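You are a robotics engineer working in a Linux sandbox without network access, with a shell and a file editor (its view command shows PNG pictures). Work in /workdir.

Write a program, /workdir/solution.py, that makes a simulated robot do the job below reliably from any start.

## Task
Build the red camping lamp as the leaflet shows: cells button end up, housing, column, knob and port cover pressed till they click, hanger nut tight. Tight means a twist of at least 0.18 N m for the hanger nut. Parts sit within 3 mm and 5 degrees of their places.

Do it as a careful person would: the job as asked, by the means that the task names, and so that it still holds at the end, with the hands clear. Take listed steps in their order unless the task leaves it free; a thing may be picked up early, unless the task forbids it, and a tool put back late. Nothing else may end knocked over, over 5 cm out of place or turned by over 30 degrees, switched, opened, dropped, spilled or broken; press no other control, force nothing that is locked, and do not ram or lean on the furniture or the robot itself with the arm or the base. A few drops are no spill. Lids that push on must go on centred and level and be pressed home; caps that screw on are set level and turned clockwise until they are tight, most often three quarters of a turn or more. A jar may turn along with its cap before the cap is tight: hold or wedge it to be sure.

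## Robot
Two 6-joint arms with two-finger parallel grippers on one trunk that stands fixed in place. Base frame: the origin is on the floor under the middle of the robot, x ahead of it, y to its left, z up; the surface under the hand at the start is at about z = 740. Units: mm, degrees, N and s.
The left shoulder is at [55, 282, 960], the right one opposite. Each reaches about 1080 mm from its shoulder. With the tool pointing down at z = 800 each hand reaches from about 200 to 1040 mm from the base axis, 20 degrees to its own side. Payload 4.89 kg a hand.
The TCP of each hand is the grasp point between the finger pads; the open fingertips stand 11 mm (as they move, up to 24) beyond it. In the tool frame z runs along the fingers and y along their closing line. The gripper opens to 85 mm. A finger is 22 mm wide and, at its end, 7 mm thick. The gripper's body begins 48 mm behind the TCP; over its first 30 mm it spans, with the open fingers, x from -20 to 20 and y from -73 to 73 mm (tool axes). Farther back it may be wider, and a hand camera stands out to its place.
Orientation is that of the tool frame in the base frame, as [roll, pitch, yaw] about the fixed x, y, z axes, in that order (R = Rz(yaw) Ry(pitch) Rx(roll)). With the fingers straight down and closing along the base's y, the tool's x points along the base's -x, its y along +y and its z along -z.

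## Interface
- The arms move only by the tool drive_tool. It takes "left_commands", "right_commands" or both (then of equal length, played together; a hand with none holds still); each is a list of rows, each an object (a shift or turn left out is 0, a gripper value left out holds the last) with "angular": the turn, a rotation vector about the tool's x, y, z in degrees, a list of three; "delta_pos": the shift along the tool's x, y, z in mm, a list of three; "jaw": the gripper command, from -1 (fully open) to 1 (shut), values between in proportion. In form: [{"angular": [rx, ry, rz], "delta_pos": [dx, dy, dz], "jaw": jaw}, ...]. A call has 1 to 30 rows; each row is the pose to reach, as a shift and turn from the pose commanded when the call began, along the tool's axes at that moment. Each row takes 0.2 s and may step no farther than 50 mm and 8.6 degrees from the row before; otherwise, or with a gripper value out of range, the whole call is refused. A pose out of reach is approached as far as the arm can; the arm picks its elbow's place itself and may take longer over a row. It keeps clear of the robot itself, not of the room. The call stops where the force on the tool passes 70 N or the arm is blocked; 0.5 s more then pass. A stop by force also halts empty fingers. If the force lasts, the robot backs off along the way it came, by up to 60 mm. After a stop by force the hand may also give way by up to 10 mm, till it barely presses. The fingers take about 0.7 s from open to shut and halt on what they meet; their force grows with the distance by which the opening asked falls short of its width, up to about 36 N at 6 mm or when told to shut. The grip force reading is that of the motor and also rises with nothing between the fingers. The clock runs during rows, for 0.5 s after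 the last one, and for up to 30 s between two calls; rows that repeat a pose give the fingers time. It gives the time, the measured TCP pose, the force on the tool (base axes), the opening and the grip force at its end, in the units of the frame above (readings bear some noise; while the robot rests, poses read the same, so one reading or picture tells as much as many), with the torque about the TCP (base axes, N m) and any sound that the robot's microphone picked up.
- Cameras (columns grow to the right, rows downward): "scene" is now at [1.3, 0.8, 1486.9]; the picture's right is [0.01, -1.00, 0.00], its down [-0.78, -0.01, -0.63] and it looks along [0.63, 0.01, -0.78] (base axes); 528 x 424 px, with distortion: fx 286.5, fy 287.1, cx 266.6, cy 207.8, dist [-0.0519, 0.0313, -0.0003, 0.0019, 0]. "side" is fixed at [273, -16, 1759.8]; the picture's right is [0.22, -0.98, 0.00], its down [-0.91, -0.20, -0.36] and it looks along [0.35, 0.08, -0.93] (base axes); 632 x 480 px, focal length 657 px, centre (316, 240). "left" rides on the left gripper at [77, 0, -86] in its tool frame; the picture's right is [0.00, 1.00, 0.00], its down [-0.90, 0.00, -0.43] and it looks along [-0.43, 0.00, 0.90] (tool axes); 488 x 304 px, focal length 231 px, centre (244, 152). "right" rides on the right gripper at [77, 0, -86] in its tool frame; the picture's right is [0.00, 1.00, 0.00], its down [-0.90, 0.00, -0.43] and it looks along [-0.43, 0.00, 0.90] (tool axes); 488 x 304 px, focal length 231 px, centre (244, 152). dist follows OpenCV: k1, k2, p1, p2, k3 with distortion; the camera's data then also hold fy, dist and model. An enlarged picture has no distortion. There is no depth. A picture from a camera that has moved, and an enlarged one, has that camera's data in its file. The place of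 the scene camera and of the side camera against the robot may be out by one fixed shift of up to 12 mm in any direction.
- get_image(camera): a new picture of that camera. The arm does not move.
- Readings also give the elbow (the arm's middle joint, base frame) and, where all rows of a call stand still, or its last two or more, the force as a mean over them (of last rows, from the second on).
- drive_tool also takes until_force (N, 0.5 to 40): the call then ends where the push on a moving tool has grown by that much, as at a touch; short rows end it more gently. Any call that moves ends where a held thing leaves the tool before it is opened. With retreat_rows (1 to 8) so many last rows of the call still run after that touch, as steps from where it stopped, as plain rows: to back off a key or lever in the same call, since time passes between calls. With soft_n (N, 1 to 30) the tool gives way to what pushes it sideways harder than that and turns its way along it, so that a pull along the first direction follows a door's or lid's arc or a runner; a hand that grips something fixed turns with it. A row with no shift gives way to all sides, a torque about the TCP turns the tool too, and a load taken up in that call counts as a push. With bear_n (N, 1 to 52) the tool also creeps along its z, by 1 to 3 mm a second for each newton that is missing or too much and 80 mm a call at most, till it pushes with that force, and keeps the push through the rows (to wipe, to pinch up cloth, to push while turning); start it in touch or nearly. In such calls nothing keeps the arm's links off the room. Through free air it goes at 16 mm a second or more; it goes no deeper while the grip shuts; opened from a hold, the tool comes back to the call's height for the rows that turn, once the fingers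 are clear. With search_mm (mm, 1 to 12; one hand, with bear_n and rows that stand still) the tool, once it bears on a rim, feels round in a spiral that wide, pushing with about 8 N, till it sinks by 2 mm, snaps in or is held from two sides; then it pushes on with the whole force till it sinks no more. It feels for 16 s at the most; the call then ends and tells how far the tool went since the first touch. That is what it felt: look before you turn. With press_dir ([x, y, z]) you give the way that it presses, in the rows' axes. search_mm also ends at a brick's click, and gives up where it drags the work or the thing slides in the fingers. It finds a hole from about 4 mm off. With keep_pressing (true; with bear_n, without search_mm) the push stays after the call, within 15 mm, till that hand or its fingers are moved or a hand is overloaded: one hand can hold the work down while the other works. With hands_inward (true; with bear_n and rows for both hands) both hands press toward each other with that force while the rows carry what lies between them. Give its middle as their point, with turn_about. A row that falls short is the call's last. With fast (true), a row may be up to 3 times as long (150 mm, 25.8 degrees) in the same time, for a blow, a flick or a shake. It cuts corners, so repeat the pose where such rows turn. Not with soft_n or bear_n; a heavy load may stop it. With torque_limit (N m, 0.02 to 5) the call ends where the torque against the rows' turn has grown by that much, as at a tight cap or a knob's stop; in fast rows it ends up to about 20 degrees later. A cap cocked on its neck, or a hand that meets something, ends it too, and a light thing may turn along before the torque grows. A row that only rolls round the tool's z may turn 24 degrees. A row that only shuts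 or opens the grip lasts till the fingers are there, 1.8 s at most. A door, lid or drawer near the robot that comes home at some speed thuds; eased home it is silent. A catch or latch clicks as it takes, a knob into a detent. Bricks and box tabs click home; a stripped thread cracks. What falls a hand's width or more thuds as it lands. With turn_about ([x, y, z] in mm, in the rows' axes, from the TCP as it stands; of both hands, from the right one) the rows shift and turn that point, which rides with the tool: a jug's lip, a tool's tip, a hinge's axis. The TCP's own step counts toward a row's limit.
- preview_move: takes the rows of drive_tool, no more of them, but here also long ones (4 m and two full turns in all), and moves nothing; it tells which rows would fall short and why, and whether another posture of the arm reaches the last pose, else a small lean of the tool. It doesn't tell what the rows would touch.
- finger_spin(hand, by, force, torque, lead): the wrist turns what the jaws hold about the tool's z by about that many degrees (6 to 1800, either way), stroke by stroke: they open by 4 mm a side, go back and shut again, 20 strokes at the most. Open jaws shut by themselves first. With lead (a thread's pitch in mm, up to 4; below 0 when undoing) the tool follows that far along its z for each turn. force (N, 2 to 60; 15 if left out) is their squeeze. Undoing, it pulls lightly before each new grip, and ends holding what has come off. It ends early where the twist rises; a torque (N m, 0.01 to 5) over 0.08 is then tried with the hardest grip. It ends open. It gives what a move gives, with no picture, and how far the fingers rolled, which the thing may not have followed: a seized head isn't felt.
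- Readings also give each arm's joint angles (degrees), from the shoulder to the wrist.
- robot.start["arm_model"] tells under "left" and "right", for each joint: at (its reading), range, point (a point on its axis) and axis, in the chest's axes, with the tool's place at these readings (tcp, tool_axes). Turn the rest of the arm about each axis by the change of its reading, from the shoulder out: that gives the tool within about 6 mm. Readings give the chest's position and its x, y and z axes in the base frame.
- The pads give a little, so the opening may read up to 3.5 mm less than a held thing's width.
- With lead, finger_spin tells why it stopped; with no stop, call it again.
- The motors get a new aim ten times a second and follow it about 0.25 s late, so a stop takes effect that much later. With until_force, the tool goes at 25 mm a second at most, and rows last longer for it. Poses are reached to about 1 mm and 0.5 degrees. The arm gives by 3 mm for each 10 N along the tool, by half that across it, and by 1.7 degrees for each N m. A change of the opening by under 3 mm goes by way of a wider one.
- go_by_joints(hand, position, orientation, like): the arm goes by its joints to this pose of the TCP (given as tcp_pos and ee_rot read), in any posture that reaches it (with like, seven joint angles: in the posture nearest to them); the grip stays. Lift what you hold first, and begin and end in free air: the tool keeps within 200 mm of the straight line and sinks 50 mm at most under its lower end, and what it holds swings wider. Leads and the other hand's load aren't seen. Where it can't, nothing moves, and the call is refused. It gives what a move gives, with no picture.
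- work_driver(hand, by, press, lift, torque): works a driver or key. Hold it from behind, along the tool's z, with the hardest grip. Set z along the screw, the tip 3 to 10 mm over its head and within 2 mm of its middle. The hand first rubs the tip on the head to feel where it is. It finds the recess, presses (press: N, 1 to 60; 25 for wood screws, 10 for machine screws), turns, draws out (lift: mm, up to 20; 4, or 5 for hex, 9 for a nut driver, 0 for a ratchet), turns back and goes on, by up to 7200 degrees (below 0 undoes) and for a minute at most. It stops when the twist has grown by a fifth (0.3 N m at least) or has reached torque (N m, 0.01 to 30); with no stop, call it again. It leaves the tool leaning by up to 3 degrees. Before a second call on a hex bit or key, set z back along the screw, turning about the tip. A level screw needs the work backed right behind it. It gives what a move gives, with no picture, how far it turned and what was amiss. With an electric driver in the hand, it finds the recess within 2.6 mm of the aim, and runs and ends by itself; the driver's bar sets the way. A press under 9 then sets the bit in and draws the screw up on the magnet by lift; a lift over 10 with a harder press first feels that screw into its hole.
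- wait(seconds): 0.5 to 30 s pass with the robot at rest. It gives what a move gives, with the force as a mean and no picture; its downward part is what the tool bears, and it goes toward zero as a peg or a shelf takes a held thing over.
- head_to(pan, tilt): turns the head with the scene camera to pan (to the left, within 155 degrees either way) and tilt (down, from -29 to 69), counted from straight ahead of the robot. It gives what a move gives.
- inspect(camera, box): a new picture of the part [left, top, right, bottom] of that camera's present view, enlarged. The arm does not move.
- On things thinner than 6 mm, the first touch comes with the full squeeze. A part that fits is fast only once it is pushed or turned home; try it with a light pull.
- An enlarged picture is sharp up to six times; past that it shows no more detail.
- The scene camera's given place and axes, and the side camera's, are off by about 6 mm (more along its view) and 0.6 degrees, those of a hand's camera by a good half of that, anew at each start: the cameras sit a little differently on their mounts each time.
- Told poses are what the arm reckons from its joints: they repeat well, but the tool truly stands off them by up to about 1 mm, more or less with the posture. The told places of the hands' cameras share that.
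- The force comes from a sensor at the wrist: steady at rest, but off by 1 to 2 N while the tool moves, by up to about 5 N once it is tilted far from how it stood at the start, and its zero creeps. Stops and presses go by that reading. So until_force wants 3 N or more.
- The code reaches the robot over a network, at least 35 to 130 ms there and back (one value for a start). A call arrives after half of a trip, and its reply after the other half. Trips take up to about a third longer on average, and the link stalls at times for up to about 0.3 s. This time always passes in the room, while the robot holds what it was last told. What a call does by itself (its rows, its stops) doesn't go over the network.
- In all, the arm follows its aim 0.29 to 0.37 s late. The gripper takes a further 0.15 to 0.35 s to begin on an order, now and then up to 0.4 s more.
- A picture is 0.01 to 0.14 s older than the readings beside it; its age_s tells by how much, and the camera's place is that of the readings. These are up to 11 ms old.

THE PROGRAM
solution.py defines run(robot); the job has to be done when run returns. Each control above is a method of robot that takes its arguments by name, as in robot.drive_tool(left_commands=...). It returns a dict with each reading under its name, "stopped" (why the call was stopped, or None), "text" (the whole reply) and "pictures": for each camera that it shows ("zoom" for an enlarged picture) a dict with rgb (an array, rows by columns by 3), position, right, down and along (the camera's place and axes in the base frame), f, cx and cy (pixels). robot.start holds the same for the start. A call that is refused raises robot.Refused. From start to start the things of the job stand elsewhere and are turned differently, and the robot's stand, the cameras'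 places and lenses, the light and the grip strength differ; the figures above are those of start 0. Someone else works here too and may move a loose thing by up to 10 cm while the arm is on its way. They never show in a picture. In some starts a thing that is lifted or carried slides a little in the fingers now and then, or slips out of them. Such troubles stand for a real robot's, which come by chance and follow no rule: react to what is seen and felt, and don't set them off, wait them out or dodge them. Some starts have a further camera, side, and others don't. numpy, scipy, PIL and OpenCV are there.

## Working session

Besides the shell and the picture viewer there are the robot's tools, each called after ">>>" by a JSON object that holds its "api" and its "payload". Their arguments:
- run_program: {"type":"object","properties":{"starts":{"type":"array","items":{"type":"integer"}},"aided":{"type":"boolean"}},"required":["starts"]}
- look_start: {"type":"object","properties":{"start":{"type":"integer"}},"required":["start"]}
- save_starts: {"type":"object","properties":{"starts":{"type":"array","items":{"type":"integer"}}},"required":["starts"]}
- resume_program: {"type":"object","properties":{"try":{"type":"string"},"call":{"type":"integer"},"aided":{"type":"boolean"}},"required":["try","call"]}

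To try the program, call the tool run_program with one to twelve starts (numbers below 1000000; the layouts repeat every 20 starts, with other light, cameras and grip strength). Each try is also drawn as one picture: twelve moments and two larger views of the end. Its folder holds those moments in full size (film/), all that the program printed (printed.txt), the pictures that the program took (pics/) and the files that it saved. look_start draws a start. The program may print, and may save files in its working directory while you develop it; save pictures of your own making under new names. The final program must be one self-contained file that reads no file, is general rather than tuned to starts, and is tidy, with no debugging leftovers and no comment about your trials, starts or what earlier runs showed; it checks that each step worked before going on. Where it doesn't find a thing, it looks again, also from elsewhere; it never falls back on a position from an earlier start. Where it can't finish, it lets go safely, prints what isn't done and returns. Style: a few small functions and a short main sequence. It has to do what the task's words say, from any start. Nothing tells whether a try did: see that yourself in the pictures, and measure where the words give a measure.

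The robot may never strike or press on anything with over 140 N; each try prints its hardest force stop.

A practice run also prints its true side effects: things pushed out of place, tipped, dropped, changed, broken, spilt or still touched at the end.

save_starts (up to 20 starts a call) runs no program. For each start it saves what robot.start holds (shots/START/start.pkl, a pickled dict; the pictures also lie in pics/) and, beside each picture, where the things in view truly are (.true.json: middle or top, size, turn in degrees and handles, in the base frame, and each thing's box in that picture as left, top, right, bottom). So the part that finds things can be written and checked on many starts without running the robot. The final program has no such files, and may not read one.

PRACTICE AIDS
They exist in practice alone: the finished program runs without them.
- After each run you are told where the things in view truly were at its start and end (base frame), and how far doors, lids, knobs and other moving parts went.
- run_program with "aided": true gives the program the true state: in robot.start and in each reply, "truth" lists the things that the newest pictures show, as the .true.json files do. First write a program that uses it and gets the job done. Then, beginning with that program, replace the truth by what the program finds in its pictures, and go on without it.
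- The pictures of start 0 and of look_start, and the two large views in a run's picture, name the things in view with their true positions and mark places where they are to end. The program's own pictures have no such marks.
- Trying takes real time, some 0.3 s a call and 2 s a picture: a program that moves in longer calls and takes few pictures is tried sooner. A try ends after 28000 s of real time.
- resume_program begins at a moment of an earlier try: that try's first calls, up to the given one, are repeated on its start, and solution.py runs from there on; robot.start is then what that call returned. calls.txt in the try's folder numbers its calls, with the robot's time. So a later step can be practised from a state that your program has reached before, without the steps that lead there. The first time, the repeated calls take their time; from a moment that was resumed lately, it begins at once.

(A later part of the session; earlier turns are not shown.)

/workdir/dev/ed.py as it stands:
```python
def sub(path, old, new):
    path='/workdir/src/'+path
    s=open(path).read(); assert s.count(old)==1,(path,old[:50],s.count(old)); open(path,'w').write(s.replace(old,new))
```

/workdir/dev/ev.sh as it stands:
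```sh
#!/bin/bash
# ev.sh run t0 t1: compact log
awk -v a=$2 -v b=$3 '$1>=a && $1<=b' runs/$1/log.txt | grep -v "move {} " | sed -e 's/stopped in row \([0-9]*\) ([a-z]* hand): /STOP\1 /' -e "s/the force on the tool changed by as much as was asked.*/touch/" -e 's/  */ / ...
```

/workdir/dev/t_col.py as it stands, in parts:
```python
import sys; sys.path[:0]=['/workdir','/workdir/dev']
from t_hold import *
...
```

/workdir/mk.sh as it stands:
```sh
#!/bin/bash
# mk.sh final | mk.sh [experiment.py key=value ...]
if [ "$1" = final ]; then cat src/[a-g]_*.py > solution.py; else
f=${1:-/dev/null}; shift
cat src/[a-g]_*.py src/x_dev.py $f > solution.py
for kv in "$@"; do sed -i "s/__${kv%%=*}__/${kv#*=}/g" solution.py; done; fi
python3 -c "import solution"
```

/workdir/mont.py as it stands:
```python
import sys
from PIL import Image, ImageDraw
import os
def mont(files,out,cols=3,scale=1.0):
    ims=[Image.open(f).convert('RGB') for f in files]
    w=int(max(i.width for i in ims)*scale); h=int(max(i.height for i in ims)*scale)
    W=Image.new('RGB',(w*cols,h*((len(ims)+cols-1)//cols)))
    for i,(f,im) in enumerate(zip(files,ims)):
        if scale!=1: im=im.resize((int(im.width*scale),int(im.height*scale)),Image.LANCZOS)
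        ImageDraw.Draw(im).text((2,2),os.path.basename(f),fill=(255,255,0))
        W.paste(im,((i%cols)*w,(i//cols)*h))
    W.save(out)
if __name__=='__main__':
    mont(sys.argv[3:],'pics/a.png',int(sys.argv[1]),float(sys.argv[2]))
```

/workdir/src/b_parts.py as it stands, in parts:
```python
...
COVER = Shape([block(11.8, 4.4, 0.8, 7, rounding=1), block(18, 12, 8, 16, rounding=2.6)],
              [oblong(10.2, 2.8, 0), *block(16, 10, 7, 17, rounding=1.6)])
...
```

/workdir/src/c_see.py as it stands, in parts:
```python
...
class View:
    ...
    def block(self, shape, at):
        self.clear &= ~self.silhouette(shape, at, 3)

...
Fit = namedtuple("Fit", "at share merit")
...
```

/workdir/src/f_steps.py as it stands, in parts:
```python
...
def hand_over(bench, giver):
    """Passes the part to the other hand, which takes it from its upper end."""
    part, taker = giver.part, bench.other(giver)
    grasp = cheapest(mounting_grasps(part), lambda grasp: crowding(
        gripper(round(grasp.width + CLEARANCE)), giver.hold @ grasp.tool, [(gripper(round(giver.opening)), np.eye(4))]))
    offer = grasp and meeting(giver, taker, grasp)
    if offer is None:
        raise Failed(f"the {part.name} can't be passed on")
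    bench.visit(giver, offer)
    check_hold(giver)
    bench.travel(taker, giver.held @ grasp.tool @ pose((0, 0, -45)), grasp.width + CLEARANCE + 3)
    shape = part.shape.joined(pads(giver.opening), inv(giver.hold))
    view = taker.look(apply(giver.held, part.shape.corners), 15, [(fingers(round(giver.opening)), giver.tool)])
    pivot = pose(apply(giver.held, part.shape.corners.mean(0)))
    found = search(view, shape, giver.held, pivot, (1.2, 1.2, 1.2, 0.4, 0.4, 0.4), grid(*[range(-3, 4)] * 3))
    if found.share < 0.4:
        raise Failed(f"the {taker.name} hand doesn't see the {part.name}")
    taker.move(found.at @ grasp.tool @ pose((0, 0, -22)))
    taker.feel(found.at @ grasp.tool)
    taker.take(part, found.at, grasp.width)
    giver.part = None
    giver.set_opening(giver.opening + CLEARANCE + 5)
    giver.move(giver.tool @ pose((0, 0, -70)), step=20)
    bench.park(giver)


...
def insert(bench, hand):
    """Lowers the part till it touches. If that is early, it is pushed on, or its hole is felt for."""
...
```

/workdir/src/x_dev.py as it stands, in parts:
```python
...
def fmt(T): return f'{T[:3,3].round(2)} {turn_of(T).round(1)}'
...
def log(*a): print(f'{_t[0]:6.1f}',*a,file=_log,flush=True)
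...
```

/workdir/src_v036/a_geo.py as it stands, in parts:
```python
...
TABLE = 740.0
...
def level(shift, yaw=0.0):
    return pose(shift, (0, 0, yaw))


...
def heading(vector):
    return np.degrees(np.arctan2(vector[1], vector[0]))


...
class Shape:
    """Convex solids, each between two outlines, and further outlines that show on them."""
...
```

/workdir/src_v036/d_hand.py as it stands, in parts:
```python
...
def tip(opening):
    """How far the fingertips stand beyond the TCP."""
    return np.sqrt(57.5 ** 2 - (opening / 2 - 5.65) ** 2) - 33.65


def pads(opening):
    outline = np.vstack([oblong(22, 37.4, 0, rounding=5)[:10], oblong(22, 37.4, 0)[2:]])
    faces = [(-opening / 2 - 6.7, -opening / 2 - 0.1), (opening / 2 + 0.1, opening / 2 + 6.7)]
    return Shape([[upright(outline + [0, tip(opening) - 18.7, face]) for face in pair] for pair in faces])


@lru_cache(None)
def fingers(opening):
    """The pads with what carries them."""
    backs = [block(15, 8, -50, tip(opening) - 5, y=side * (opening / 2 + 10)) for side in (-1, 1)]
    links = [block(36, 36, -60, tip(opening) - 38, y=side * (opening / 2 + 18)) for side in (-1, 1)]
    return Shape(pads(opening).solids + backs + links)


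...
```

```bash
cd /workdir; time timeout 570 python3 dev/t_rec.py '037_*' cell,board,knob,housing,column,ring,cone,diffuser,hood > /tmp/rec.txt; sort -k3,3 -s /tmp/rec.txt | awk '{print}' | cut -c5-140 | sed 's/_start/ /; s/  */ /g'
```

```text
start153 112.1 board was 0.1 0.83 now 0.1 0.83 | 267 (0.83 dz 0.1) -37 (0.46 dz 0.0)
start153 130.5 board was 0.1 0.88 now 0.1 0.88 | 310 (0.88 dz 0.2) -106 (0.34 dz 0.0)
start154 120.1 board was 0.1 0.87 now 0.1 0.88 | 308 (0.88 dz 0.2) -85 (0.34 dz 0.0)
start155 109.6 board was 0.1 0.89 now 0.1 0.89 | 317 (0.89 dz 0.1) -82 (0.40 dz 0.0)
start156 114.5 board was 0.1 0.85 now 0.1 0.84 | 286 (0.84 dz -0.0) -17 (0.45 dz 0.0)
start156 135.5 board was 0.1 0.86 now 0.1 0.86 | 313 (0.86 dz 0.0) -133 (0.26 dz 0.0)
start157 117.9 board was 0.1 0.88 now 0.1 0.89 | 320 (0.89 dz 0.0) -99 (0.29 dz 0.0)
start158 148.9 board was 0.1 0.92 now 0.1 0.92 | 367 (0.92 dz -0.0) -130 (0.24 dz 0.0)
start165 125.7 board was 0.1 0.92 now 0.1 0.92 | 342 (0.92 dz 0.1) -61 (0.43 dz -0.0)
start165 146.9 board was 0.1 0.92 now 0.1 0.90 | 353 (0.90 dz -0.0) -109 (0.37 dz 0.0)
start173 112.8 board was 0.1 0.87 now 0.1 0.89 | 319 (0.89 dz 0.0) -145 (0.27 dz 0.0)
start173 133.2 board was 0.1 0.88 now 0.1 0.89 | 315 (0.89 dz 0.2) -106 (0.33 dz 0.0)
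start174 122.9 board was 0.1 0.86 now 0.1 0.87 | 307 (0.87 dz 0.0) -97 (0.39 dz -0.0)
start178 145.8 board was 0.1 0.89 now 0.1 0.89 | 342 (0.89 dz -0.1) -114 (0.28 dz 0.0)
start153 295.9 column was 1.0 0.69 now 1.0 0.67 | 98 (0.67 dz 0.1) -inf (0.00 dz 0.0) 7 (0.52 dz 0.0)
start154 273.4 column was 1.0 0.84 now 1.0 0.84 | 201 (0.84 dz 0.1) -inf (0.00 dz 0.0) -12 (0.46 dz -0.0)
start155 246.8 column was 1.0 0.74 now 1.0 0.72 | 129 (0.72 dz 0.1) -inf (0.00 dz 0.0) -11 (0.47 dz -0.0)
start156 323.2 column was 1.0 0.73 now 1.0 0.75 | 147 (0.75 dz 0.1) -inf (0.00 dz 0.0) -22 (0.42 dz 0.0)
start157 271.8 column was 1.0 0.75 now 1.0 0.75 | 143 (0.75 dz 0.1) -inf (0.00 dz 0.0) -22 (0.43 dz -0.0)
start158 320.2 column was 1.0 0.80 now 1.0 0.83 | 190 (0.83 dz 0.1) -inf (0.00 dz 0.0) 7 (0.53 dz 0.0)
start165 306.3 column was 1.0 0.82 now 1.0 0.82 | 184 (0.82 dz 0.1) -inf (0.00 dz 0.0) -11 (0.46 dz -0.0)
start173 358.1 column was 1.0 0.80 now 1.0 0.80 | 177 (0.80 dz 0.1) -inf (0.00 dz 0.0) -17 (0.45 dz 0.0)
start174 313.8 column was 1.0 0.71 now 1.0 0.73 | 132 (0.73 dz 0.1) -inf (0.00 dz 0.0) -18 (0.44 dz -0.0)
start178 312.3 column was 1.0 0.80 now 1.0 0.81 | 179 (0.81 dz 0.2) -inf (0.00 dz 0.0) 0 (0.50 dz 0.0)
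start153 351.3 cone was 1.0 0.89 now 1.0 0.90 | 416 (0.90 dz 0.4) -23 (0.47 dz -0.0) -88 (0.38 dz -0.0)
start154 327.4 cone was 1.0 0.84 now 1.0 0.84 | 348 (0.84 dz 0.3) 9 (0.51 dz -0.1) -82 (0.41 dz -0.0)
start154 393.4 cone was 1.0 0.85 now 1.0 0.86 | 364 (0.86 dz 0.3) -2 (0.50 dz -0.1) -68 (0.41 dz 0.0)
start155 299.3 cone was 1.0 0.93 now 1.0 0.93 | 442 (0.93 dz 0.3) -inf (0.00 dz 0.0) -63 (0.41 dz -0.0)
start156 408.0 cone was 1.0 0.82 now 1.0 0.82 | 333 (0.82 dz 0.3) -inf (0.00 dz 0.0) -80 (0.39 dz 0.0)
start157 362.3 cone was 1.0 0.94 now 1.0 0.93 | 443 (0.93 dz 0.8) -4 (0.49 dz -0.0) -17 (0.48 dz 0.0)
start158 373.2 cone was 1.0 0.89 now 1.0 0.89 | 398 (0.89 dz 1.4) -inf (0.00 dz 0.0) -34 (0.45 dz -0.0)
start165 370.3 cone was 1.0 0.88 now 1.0 0.87 | 375 (0.87 dz 0.5) -20 (0.47 dz -0.0) -81 (0.39 dz 0.0)
start173 418.6 cone was 1.0 0.87 now 1.0 0.86 | 369 (0.86 dz 0.4) -23 (0.47 dz -0.0) -112 (0.35 dz 0.0)
start174 370.6 cone was 1.0 0.80 now 1.0 0.79 | 302 (0.79 dz 0.2) -39 (0.44 dz -0.0) -115 (0.35 dz 0.0)
start178 363.4 cone was 1.0 0.90 now 1.0 0.88 | 391 (0.88 dz 0.3) -19 (0.47 dz -0.0) -71 (0.40 dz -0.0)
start153 410.9 hood was 1.0 0.84 now 1.0 0.85 | 330 (0.85 dz 0.5) 232 (0.86 dz -3.2) -179 (0.21 dz 0.0)
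start154 470.4 hood was 1.0 0.85 now 1.0 0.85 | 333 (0.85 dz 0.6) 216 (0.84 dz -3.1) -180 (0.19 dz 0.0)
start155 357.0 hood was 1.0 0.84 now 1.0 0.84 | 322 (0.84 dz 0.3) 213 (0.84 dz -3.5) -179 (0.19 dz 0.0)
start156 557.5 hood was 1.0 0.84 now 1.0 0.84 | 321 (0.84 dz 0.6) 207 (0.82 dz -3.1) -179 (0.19 dz 0.0)
start157 422.9 hood was 1.0 0.85 now 1.0 0.85 | 334 (0.85 dz 1.1) 201 (0.81 dz -2.7) -192 (0.25 dz -0.0)
start158 447.4 hood was 1.0 0.85 now 1.0 0.85 | 336 (0.85 dz 2.1) 209 (0.82 dz -1.6) -209 (0.20 dz 0.0)
start165 471.4 hood was 1.0 0.85 now 1.0 0.85 | 341 (0.85 dz 0.8) 224 (0.84 dz -2.9) -196 (0.21 dz -0.0)
start173 546.4 hood was 1.0 0.84 now 1.0 0.84 | 319 (0.84 dz 0.8) 199 (0.81 dz -2.9) -226 (0.12 dz 0.0)
start174 433.3 hood was 1.0 0.83 now 1.0 0.82 | 305 (0.82 dz 0.6) 186 (0.79 dz -3.1) -219 (0.15 dz 0.0)
start178 469.9 hood was 1.0 0.85 now 1.0 0.85 | 332 (0.85 dz 0.5) 207 (0.82 dz -3.2) -192 (0.18 dz 0.0)
start153 261.6 housing was 1.0 0.88 now 1.0 0.90 | 262 (0.90 dz 0.6) 240 (0.79 dz 1.8) -75 (0.34 dz -0.0)
start154 238.8 housing was 1.0 0.86 now 1.0 0.89 | 256 (0.89 dz 0.9) 232 (0.78 dz 2.1) -54 (0.37 dz -0.0)
start155 214.7 housing was 1.0 0.88 now 1.0 0.90 | 268 (0.90 dz 0.5) 236 (0.77 dz 1.7) -78 (0.34 dz -0.0)
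start156 288.4 housing was 1.0 0.83 now 1.0 0.87 | 239 (0.87 dz 1.3) 233 (0.79 dz 2.6) -67 (0.43 dz -0.0)
start157 236.5 housing was 1.0 0.93 now 1.0 0.92 | 276 (0.92 dz 0.3) 192 (0.73 dz 1.3) -62 (0.37 dz -0.0)
start158 265.8 housing was 1.0 0.90 now 1.0 0.89 | 259 (0.89 dz 1.0) 216 (0.76 dz 0.2) -64 (0.37 dz -0.0)
start158 291.5 housing was 1.0 0.92 now 1.0 0.91 | 277 (0.91 dz 1.8) 206 (0.74 dz 0.7) -79 (0.33 dz -0.0)
start165 276.2 housing was 1.0 0.83 now 1.0 0.83 | 217 (0.83 dz 0.6) 130 (0.66 dz 0.2) -87 (0.29 dz 0.0)
start173 270.6 housing was -0.0 0.11 now 0.0 0.17 | -267 (0.08 dz 0.0) -350 (0.07 dz 0.0) -142 (0.17 dz 0.0)
start173 323.4 housing was 1.0 0.85 now 1.0 0.88 | 252 (0.88 dz 0.6) 188 (0.72 dz 1.9) -83 (0.33 dz 0.0)
start174 277.6 housing was 1.0 0.86 now 1.0 0.86 | 246 (0.86 dz 0.8) 206 (0.74 dz 2.0) -80 (0.34 dz 0.0)
start178 259.2 housing was 1.0 0.79 now 1.0 0.81 | 211 (0.81 dz 0.2) 164 (0.69 dz 0.9) -71 (0.34 dz 0.0)
start178 284.3 housing was 1.0 0.84 now 1.0 0.83 | 217 (0.83 dz 0.8) 195 (0.73 dz 1.9) -67 (0.36 dz -0.0)
start153 378.9 iffuser was 1.0 0.96 now 1.0 0.98 | 315 (0.98 dz 0.9) 20 (0.53 dz 0.0)
start154 420.8 iffuser was 1.0 0.99 now 1.0 0.99 | 322 (0.99 dz 1.1) -11 (0.48 dz -0.0)
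start155 326.0 iffuser was 1.0 0.99 now 1.0 0.99 | 313 (0.99 dz 0.6) 2 (0.50 dz 0.0)
start156 435.3 iffuser was 0.0 0.36 now 1.0 0.98 | 303 (0.98 dz 1.5) 20 (0.53 dz -0.0)
start156 494.2 iffuser was 1.0 0.97 now 1.0 0.96 | 303 (0.96 dz 1.5) 38 (0.56 dz 0.0)
start156 522.7 iffuser was 1.0 0.99 now 1.0 0.99 | 325 (0.99 dz 1.5) 37 (0.56 dz 0.0)
start157 390.5 iffuser was 1.0 0.99 now 1.0 0.99 | 330 (0.99 dz 1.5) 43 (0.56 dz -0.0)
start158 400.5 iffuser was 1.0 0.98 now 1.0 0.98 | 322 (0.98 dz 2.3) 31 (0.55 dz 0.0)
start165 403.3 iffuser was 1.0 0.99 now 1.0 0.99 | 336 (0.99 dz 1.5) -3 (0.50 dz -0.0)
start165 432.3 iffuser was 1.0 0.99 now 1.0 0.99 | 332 (0.99 dz 1.3) -3 (0.50 dz 0.0)
start173 446.2 iffuser was 1.0 0.99 now 1.0 0.99 | 323 (0.99 dz 1.2) 10 (0.52 dz 0.0)
start173 515.1 iffuser was 1.0 0.99 now 1.0 0.99 | 327 (0.99 dz 1.5) -30 (0.45 dz -0.0)
start174 399.4 iffuser was 1.0 0.97 now 1.0 0.96 | 306 (0.96 dz 1.2) -37 (0.44 dz 0.0)
start178 389.8 iffuser was 0.0 0.10 now 0.0 0.14 | -252 (0.11 dz -0.0) -112 (0.14 dz 0.0)
start178 440.7 iffuser was 1.0 0.98 now 1.0 0.99 | 328 (0.99 dz 1.3) 46 (0.57 dz 0.0)
start153 236.2 knob was 1.0 0.92 now 1.0 0.90 | 210 (0.90 dz 0.2) 145 (0.84 dz -0.0) -72 (0.37 dz -0.0)
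start154 209.0 knob was 1.0 0.96 now 1.0 0.95 | 232 (0.95 dz 0.2) 145 (0.85 dz -0.1) -34 (0.43 dz -0.0)
start155 190.2 knob was 1.0 0.92 now 1.0 0.92 | 219 (0.92 dz 0.2) 152 (0.87 dz -0.1) -76 (0.35 dz 0.0)
start156 258.9 knob was 1.0 0.88 now 1.0 0.87 | 192 (0.87 dz 0.2) 140 (0.84 dz -0.0) -58 (0.38 dz 0.0)
start157 203.5 knob was 1.0 0.92 now 1.0 0.93 | 216 (0.93 dz 0.0) 142 (0.84 dz -0.2) -53 (0.40 dz -0.0)
start158 238.3 knob was 1.0 0.91 now 1.0 0.91 | 213 (0.91 dz 0.4) 153 (0.87 dz 0.0) -59 (0.38 dz -0.0)
start165 249.4 knob was 1.0 0.91 now 1.0 0.92 | 215 (0.92 dz 0.2) 137 (0.83 dz -0.1) -78 (0.35 dz 0.0)
start173 245.0 knob was 1.0 0.91 now 1.0 0.90 | 209 (0.90 dz 0.3) 144 (0.85 dz -0.0) -78 (0.34 dz 0.0)
start174 246.5 knob was 1.0 0.92 now 1.0 0.92 | 219 (0.92 dz 0.2) 143 (0.84 dz -0.0) -82 (0.34 dz 0.0)
start178 232.7 knob was 1.0 0.89 now 1.0 0.89 | 201 (0.89 dz 0.3) 147 (0.86 dz -0.0) -69 (0.36 dz -0.0)
start153 85.5 nd cell was 1.0 0.85 now 1.0 0.85 | 195 (0.85 dz -0.1) 155 (0.86 dz -0.3) -21 (0.43 dz -0.0)
start154 92.1 nd cell was 1.0 0.88 now 1.0 0.89 | 221 (0.89 dz -0.1) 155 (0.86 dz -0.3) -15 (0.45 dz -0.0)
start155 84.5 nd cell was 1.0 0.88 now 1.0 0.87 | 206 (0.87 dz -0.1) 161 (0.89 dz -0.4) -34 (0.39 dz 0.0)
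start156 88.5 nd cell was 1.0 0.85 now 1.0 0.84 | 191 (0.84 dz -0.1) 134 (0.81 dz -0.3) -51 (0.34 dz 0.0)
start157 91.3 nd cell was 1.0 0.87 now 1.0 0.86 | 199 (0.86 dz -0.2) 150 (0.86 dz -0.5) -21 (0.42 dz -0.0)
start158 91.9 nd cell was 1.0 0.79 now 1.0 0.76 | 148 (0.76 dz -0.1) 78 (0.68 dz -0.1) -53 (0.31 dz -0.0)
start158 116.3 nd cell was 1.0 0.84 now 1.0 0.81 | 171 (0.81 dz -0.1) 106 (0.75 dz -0.3) -2 (0.49 dz -0.0)
start165 90.5 nd cell was 1.0 0.86 now 1.0 0.86 | 202 (0.86 dz -0.2) 149 (0.85 dz -0.9) -19 (0.43 dz -0.0)
start173 86.8 nd cell was 1.0 0.76 now 1.0 0.74 | 135 (0.74 dz -0.1) 80 (0.69 dz -0.7) -18 (0.43 dz -0.0)
start174 93.8 nd cell was 1.0 0.85 now 1.0 0.86 | 200 (0.86 dz -0.1) 150 (0.85 dz -0.3) 8 (0.53 dz -0.0)
start178 90.6 nd cell was 1.0 0.77 now 1.0 0.77 | 156 (0.77 dz -0.1) 62 (0.64 dz -0.2) -33 (0.38 dz -0.0)
start178 114.5 nd cell was 1.0 0.83 now 1.0 0.83 | 187 (0.83 dz -0.1) 127 (0.80 dz -0.4) -11 (0.46 dz -0.0)
start153 322.8 ring was 1.0 0.82 now 1.0 0.82 | 263 (0.82 dz 0.2) -175 (0.22 dz 0.0)
start154 300.8 ring was 1.0 0.86 now 1.0 0.85 | 284 (0.85 dz 0.5) -153 (0.25 dz -0.0)
start155 273.3 ring was 1.0 0.82 now 1.0 0.81 | 249 (0.81 dz 0.0) -194 (0.22 dz -0.0)
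start156 349.7 ring was 1.0 0.84 now 1.0 0.82 | 258 (0.82 dz 0.3) -189 (0.29 dz -0.0)
start156 376.8 ring was 1.0 0.82 now 1.0 0.81 | 248 (0.81 dz 0.4) -159 (0.24 dz 0.0)
start157 300.6 ring was 1.0 0.84 now 1.0 0.83 | 270 (0.83 dz 0.5) -155 (0.25 dz 0.0)
start157 331.2 ring was 1.0 0.90 now 1.0 0.90 | 323 (0.90 dz 0.3) -125 (0.30 dz 0.0)
start158 346.9 ring was 1.0 0.84 now 1.0 0.85 | 278 (0.85 dz 1.9) -172 (0.22 dz -0.0)
start165 340.5 ring was 1.0 0.84 now 1.0 0.85 | 281 (0.85 dz 0.6) -171 (0.22 dz -0.0)
start173 387.3 ring was 1.0 0.84 now 1.0 0.85 | 280 (0.85 dz 0.7) -241 (0.14 dz -0.0)
start174 342.3 ring was 1.0 0.83 now 1.0 0.81 | 250 (0.81 dz 0.2) -205 (0.16 dz 0.0)
start178 338.3 ring was 1.0 0.84 now 1.0 0.83 | 265 (0.83 dz 0.3) -190 (0.22 dz 0.0)
start153 60.2 st cell was 1.0 0.82 now 1.0 0.79 | 166 (0.79 dz -0.1) 129 (0.80 dz -0.4) -52 (0.31 dz -0.0)
start154 66.0 st cell was 1.0 0.87 now 1.0 0.80 | 173 (0.80 dz -0.0) 132 (0.80 dz -0.2) -26 (0.41 dz -0.0)
start155 60.6 st cell was 1.0 0.88 now 1.0 0.88 | 211 (0.88 dz -0.0) 164 (0.88 dz -0.2) -35 (0.39 dz -0.0)
start156 63.0 st cell was 1.0 0.84 now 1.0 0.86 | 201 (0.86 dz -0.1) 147 (0.85 dz -0.3) -21 (0.42 dz -0.0)
start157 64.1 st cell was 1.0 0.86 now 1.0 0.86 | 200 (0.86 dz -0.2) 146 (0.85 dz -0.3) -23 (0.42 dz -0.0)
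start158 59.0 st cell was 1.0 0.84 now 1.0 0.84 | 193 (0.84 dz 0.0) 125 (0.79 dz -0.2) -18 (0.43 dz -0.0)
start165 62.7 st cell was 1.0 0.89 now 1.0 0.90 | 227 (0.90 dz 0.1) 167 (0.89 dz -0.0) -8 (0.47 dz -0.0)
start173 62.1 st cell was 1.0 0.84 now 1.0 0.86 | 201 (0.86 dz -0.1) 121 (0.78 dz -0.2) -25 (0.41 dz -0.0)
start174 67.0 st cell was 1.0 0.85 now 1.0 0.78 | 159 (0.78 dz -0.1) 103 (0.74 dz -0.3) -20 (0.43 dz -0.0)
start178 58.1 st cell was 1.0 0.92 now 1.0 0.92 | 234 (0.92 dz 0.1) 183 (0.93 dz -0.0) -16 (0.44 dz -0.0)
real	5m28.277s
user	9m29.672s
sys	0m54.989s
```

```bash
cd /workdir; cat > dev/e13.py <<'E'

# experiment: the overturned cover is taken for an upright one till it has been touched
_rec2=recognise
def recognise(view,thing):
    r=_rec2(view,thing)
    if thing.shape is COVER and not thing.touched and r.at[2,2]<-.7:
        at=level((*r.at[:2,3],TABLE-5.5),heading(r.at[:,0])); log('   LIE',fmt(at)); return Fit(at,.9,100)
    return r
E
./mk.sh dev/e13.py
```

```text
(no output)
```

>>> {"api": "run_program", "payload": {"starts": [154]}}

```text
start 154: the program ran to its end; ended at 889 s after 451 calls; force stops 0; side effects: none; picture: runs/038_start154/film.png
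truly, at the start (base frame, mm): lamp base middle [716.0, 41.0, 758.0], turned -124.0 degrees; green cell middle [641.0, 291.0, 773.0], turned 36.0 degrees; green cell middle [734.0, 250.0, 773.0], turned 101.0 degrees; circuit board middle [856.0, 137.0, 744.0], turned 178.0 degrees; cooling ring middle [865.0, -82.0, 746.0], turned 100.0 degrees; reflector cone middle [545.0, -189.0, 749.0], turned -78.0 degrees; white diffuser middle [837.0, -349.0, 777.0], turned 79.0 degrees; red hood middle [723.0, -202.0, 746.0], turned 53.0 degrees; red housing middle [758.0, 415.0, 772.0], turned 70.0 degrees; yellow knob middle [611.0, 7.0, 748.0], turned -36.0 degrees; port cover middle [659.0, -118.0, 748.0], turned 7.0 degrees; light column middle [726.0, -86.0, 799.0], turned -76.0 degrees; hanger nut middle [607.0, -105.0, 759.0], turned -155.0 degrees; cell stand middle [630.0, 239.0, 751.0], turned -60.0 degrees; column stand middle [726.0, -86.0, 748.0], turned -76.0 degrees
truly, at the end (base frame, mm): lamp base middle [716.0, 41.0, 758.0], turned -126.0 degrees; green cell middle [740.0, 62.0, 779.0], turned 16.0 degrees; green cell middle [725.0, 41.0, 779.0], turned 176.0 degrees; circuit board middle [715.0, 64.0, 778.0], turned 54.0 degrees; cooling ring middle [727.0, 56.0, 832.0], turned 106.0 degrees; reflector cone middle [727.0, 56.0, 848.0], turned -50.0 degrees; white diffuser middle [726.0, 56.0, 863.0], turned 104.0 degrees; red hood middle [726.0, 56.0, 907.0], turned 62.0 degrees; red housing middle [727.0, 56.0, 799.0], turned 34.0 degrees; yellow knob middle [676.0, 21.0, 774.0], turned -58.0 degrees; port cover middle [709.0, -3.0, 768.0], turned -127.0 degrees; light column middle [727.0, 56.0, 870.0], turned -82.0 degrees; hanger nut middle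 [727.0, 56.0, 932.0], turned 65.0 degrees; cell stand middle [630.0, 239.0, 751.0], turned -60.0 degrees
Mishap: the port cover didn't go home.
Mishap: the port cover slipped out.
The lamp is built.
```

```bash
cd /workdir; dev/ev.sh 038_start154 165 480 "recognise base\|find_on_lamp\|check_lamp" 190 | grep -v "set_opening\|check_hold"
```

```text
 173.0 lined up board gap 18.4 err [ 0.45 -0.52] hold [-3.11 0.04 63.43] [ 127.1 -127.4 0. ] lamp [714.94 40.63 741.08] [ -0. -0. -124.4]
 175.0 r move {'until_force': 4} [711.2 65. 813.5] err [0.1 0.1 7.5] roll 62 F [0.9 0.1 0.9] Mz 0.04 w 30.0 STOP7 touch
 176.9 r press {'bear_n': 10} [711.3 65.2 813.4] roll 62 F [-1. -0.4 9.8] Mz 0.02 w 30.0 
 176.9 pressed board gap -0.6
 180.1 fit mount change [ 0.98 -0.57 -0.07] [ 0.1 0.4 -0.2] share 0.9 384
 180.1 plan port cover right hand_over w 4.4 d 6.5 lean 0 cost 0.8 at [ 658. -119. 749.]
 184.2 recognise port cover [ 658.62 -118.42 757.02] [-179.7 -10.5 -0. ] off [0.5 0.3 0. ] 0.95 324
 184.2 LIE [ 658.62 -118.42 734.5 ] [0. 0. 6.7]
 184.2 plan port cover right None w 12.0 d 7.0 lean 0 cost 2.3 at [ 659. -118. 743.]
 195.7 recognise port cover [ 658.67 -118.42 757.04] [179.7 10.5 0. ] off [ 0.1 0. 22.5] 0.92 309
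 195.7 LIE [ 658.67 -118.42 734.5 ] [0. 0. 6.7]
 207.9 r move {'until_force': 4} [ 659. -118.7 768. ] err [ 0.3 -0.3 -0.3] roll 9 F [ 0. -0.2 0.4] Mz 0.0 w 21.6 
 219.5 lined up port cover gap 8.7 err [-0.34 -0.46] hold [ 0.59 0.39 33.77] [179.9 0.4 -0.2] lamp [715.14 40.46 740.86] [ -0. 0. -124.4]
 221.1 r move {'until_force': 4} [709.7 -3.8 794.1] err [0.4 0.3 8.5] roll -33 F [0.7 0.2 1. ] Mz -0.01 w 12.0 STOP5 touch
 223.1 r press {'bear_n': 10} [710. -3.6 793.9] roll -33 F [-1. -1.1 10.4] Mz 0.01 w 12.0 
 223.1 pressed port cover gap 0.3
 225.0 r press {'bear_n': 20} [710.3 -3.2 793.7] roll -33 F [-1.4 -2.1 20.9] Mz 0.01 w 12.0 
 227.0 r press {'bear_n': 30} [711.3 -3. 793.6] roll -33 F [-1.8 -0.5 30.1] Mz 0.01 w 12.0 
 227.0 >>> Mishap: the port cover didn't go home.
 263.7 >>> Mishap: the port cover slipped out.
 298.1 survey leafl[1010 33] base[715 42] stand[628 241] colum[727 -84] diffu[ 836 -349] housi[757 417] hood[ 722 -202] nut[ 606 -105] ring[865 -82] knob[611 8] cone[ 546 -190] cover[ 464 -1
 317.2 plan port cover right hand_over w 4.4 d 6.5 lean 0 cost 0.5 at [ 464. -131. 749.]
 330.7 recognise port cover [ 463.3 -130.73 757.03] [180. -0.5 0. ] off [-0.3 0.2 0. ] 0.92 304
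 342.7 r move {'until_force': 4} [ 463.5 -131. 773.9] err [ 0.2 -0.3 -0.4] roll 20 F [0.8 0.1 0.3] Mz 0.01 w 14.0 
 361.1 fit hand_over change [ 2.34 2.16 -0.22] [ 0. 0.1 -0.5] share 0.5 -1
 364.6 l move {'until_force': 4} [ 541.4 18.8 1049.5] err [0.1 0.2 0. ] roll 150 F [ 4.8 -1. 0.2] Mz -0.7 w 24.0 
 387.6 lined up port cover gap 9.1 err [0.12 0.69] hold [ 1.07 0.21 34.19] [ -0.2 -179.3 -0.1] lamp [715.83 41.42 740.97] [ 0. 0. -124.1]
 389.2 l move {'until_force': 4} [709.2 -2.7 795.4] err [-0.3 -0.1 9.2] roll 101 F [ 0.9 -0.3 0.9] Mz -0.04 w 12.0 heard: snap | STOP5 touch
 391.2 l press {'bear_n': 10} [709.2 -2.7 795.3] roll 101 F [-2. 1.6 10. ] Mz -0.04 w 12.0 
 391.2 pressed port cover gap 1.1
 394.5 fit mount change [-0.09 0.44 0.55] [ 0.2 -0.2 -0.6] share 0.97 272
 394.5 plan knob right None w 21.0 d 8.0 lean 0 cost 0.6 at [611. 8. 747.]
 407.8 recognise knob [610.69 6.87 740.27] [-0. 0. 0.] off [-0.3 -0.9 0.3] 0.97 246
 413.5 r move {'until_force': 4} [610.9 6.6 771.6] err [ 0.2 -0.3 -0.3] roll -3 F [0.4 0.2 0.1] Mz 0.01 w 30.0 
 424.4 lined up knob gap 12.9 err [-0.27 -0.22] hold [ 0.61 -0.06 30.38] [ 46.4 -173.2 -0.7] lamp [714.62 40.27 740.73] [ 0. 0. -124.8]
 426.2 r move {'until_force': 4} [675.4 19.1 798. ] err [0.1 0.5 8.9] roll 15 F [1. 0.2 0.8] Mz 0.0 w 20.8 heard: snap | STOP6 touch
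 428.2 r press {'bear_n': 10} [675.4 19.1 798. ] roll 15 F [-1.7 -1.6 10.3] Mz 0.0 w 20.8 
 428.2 pressed knob gap 0.9
 431.5 fit mount change [-0.16 0.1 0.84] [-0.2 0.8 -0. ] share 0.99 325
 431.5 plan housing left None w 57.9 d 23.0 lean 0 cost -1.2 at [757. 417. 773.]
 439.9 recognise housing [757.49 416.01 740.56] [ 0. 0. -0.] off [ 0.3 -0.8 0.6] 0.85 256
 446.8 l move {'until_force': 4} [757.6 416.1 801.1] err [ 0.1 0.1 -0.4] roll 11 F [ 0.4 0.1 -0.5] Mz -0.01 w 67.2 
 459.5 lined up housing gap 50.9 err [ 0.09 -0.2 ] hold [ 0.21 0.14 60.37] [ 109.2 -142.5 -0.2] lamp [715.21 41.49 741.01] [ -0. 0. -124.5]
 463.1 l move {'until_force': 4} [725.5 56.5 827.6] err [0.2 0.2 7.9] roll 16 F [ 0.3 0.6 -1.4] Mz 0.0 w 58.0 heard: snap | STOP15 touch
 465.0 l press {'bear_n': 10} [725.6 56.4 827.6] roll 16 F [-2.4 1.6 9.6] Mz -0.01 w 58.0 
 465.0 pressed housing gap -0.1
 468.8 fit mount change [ 0.07 0.06 -0.2 ] [ 0.1 0.2 -0.2] share 0.85 292
 468.8 plan column right None w 17.9 d 27.0 lean 0 cost -0.1 at [727. -84. 799.]
 478.2 recognise column [725.27 -85.73 747.05] [ 0. 0. -0.] off [-1.5 -1.4 0.1] 0.79 175
```

```bash
cd /workdir; grep -H "fit hand_over" runs/03[5-8]*/log.txt | awk '{print $1,$(NF-1)}' | sed 's/runs.0//; s/_start/:/; s/.log.txt://' | tr '\n' ','; echo; python3 mont.py 3 1.3 runs/038_start154/*hand_over* runs/037_start153/*hand_over*  runs/037_start174/*hand_over*
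```

```text
35:84 0.65,35:86 0.68,35:87 0.68,35:91 0.65,35:91 0.77,35:92 0.64,35:99 0.81,36:140 0.71,36:141 0.65,36:141 0.79,36:142 0.66,36:143 0.84,36:145 0.7,36:148 0.72,36:149 0.75,36:150 0.73,37:153 0.73,37:153 0.74,37:154 0.69,37:155 0.65,37:156 0.72,37:157 0.7,37:158 0.68,37:165 0.68,37:173 0.67,37:173 0.65,37:174 0.77,37:174 0.63,37:178 0.83,38:154 0.67,38:154 0.5,
```

View /workdir/pics/a.png

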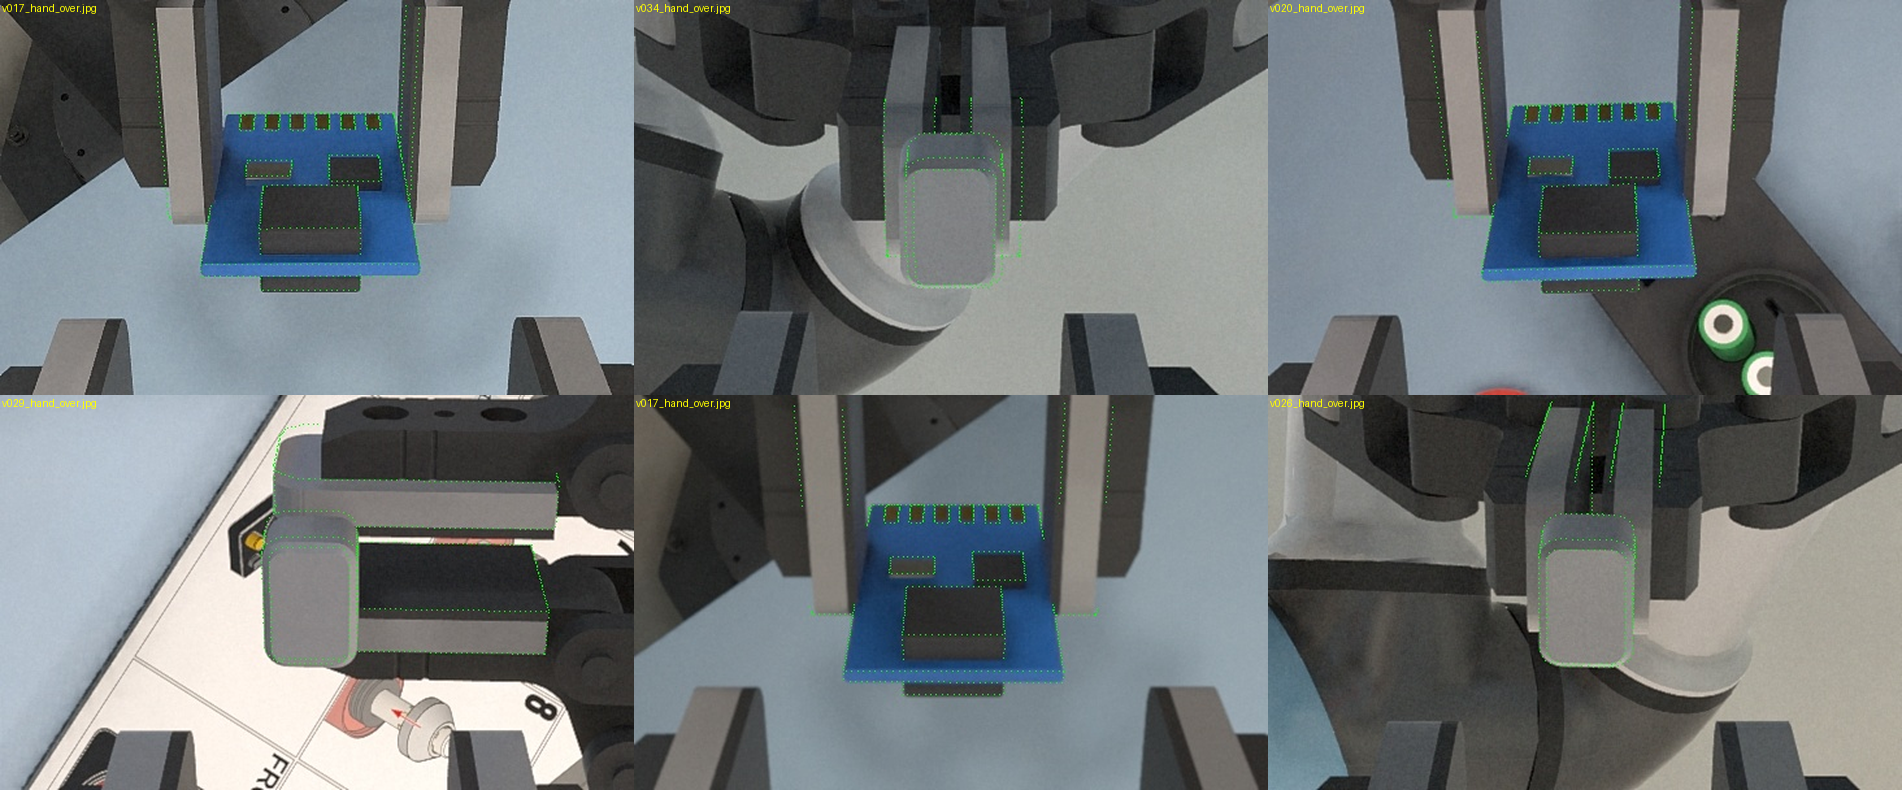

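```bash
cd /workdir; python3 - <<'E'
import sys; sys.path.insert(0,'/workdir/dev')
from ed import sub
sub('d_hand.py','''@lru_cache(None)
def fingers(opening):
    """The pads with what carries them."""
    backs = [block(15, 8, -50, tip(opening) - 5, y=side * (opening / 2 + 10)) for side in (-1, 1)]
    links = [block(36, 36, -60, tip(opening) - 38, y=side * (opening / 2 + 18)) for side in (-1, 1)]
    return Shape(pads(opening).solids + backs + links)
''','''def pad_carriers(opening):
    backs = [block(15, 8, -50, tip(opening) - 5, y=side * (opening / 2 + 10)) for side in (-1, 1)]
    links = [block(36, 36, -60, tip(opening) - 38, y=side * (opening / 2 + 18)) for side in (-1, 1)]
    return Shape(backs + links)


@lru_cache(None)
def fingers(opening):
    return Shape(pads(opening).solids + pad_carriers(opening).solids)
''')
sub('f_steps.py','[(fingers(round(giver.opening)), giver.tool)])','[(pad_carriers(giver.opening), giver.tool)])')
E
./mk.sh; cp -r src src_v039
```

```text
(no output)
```

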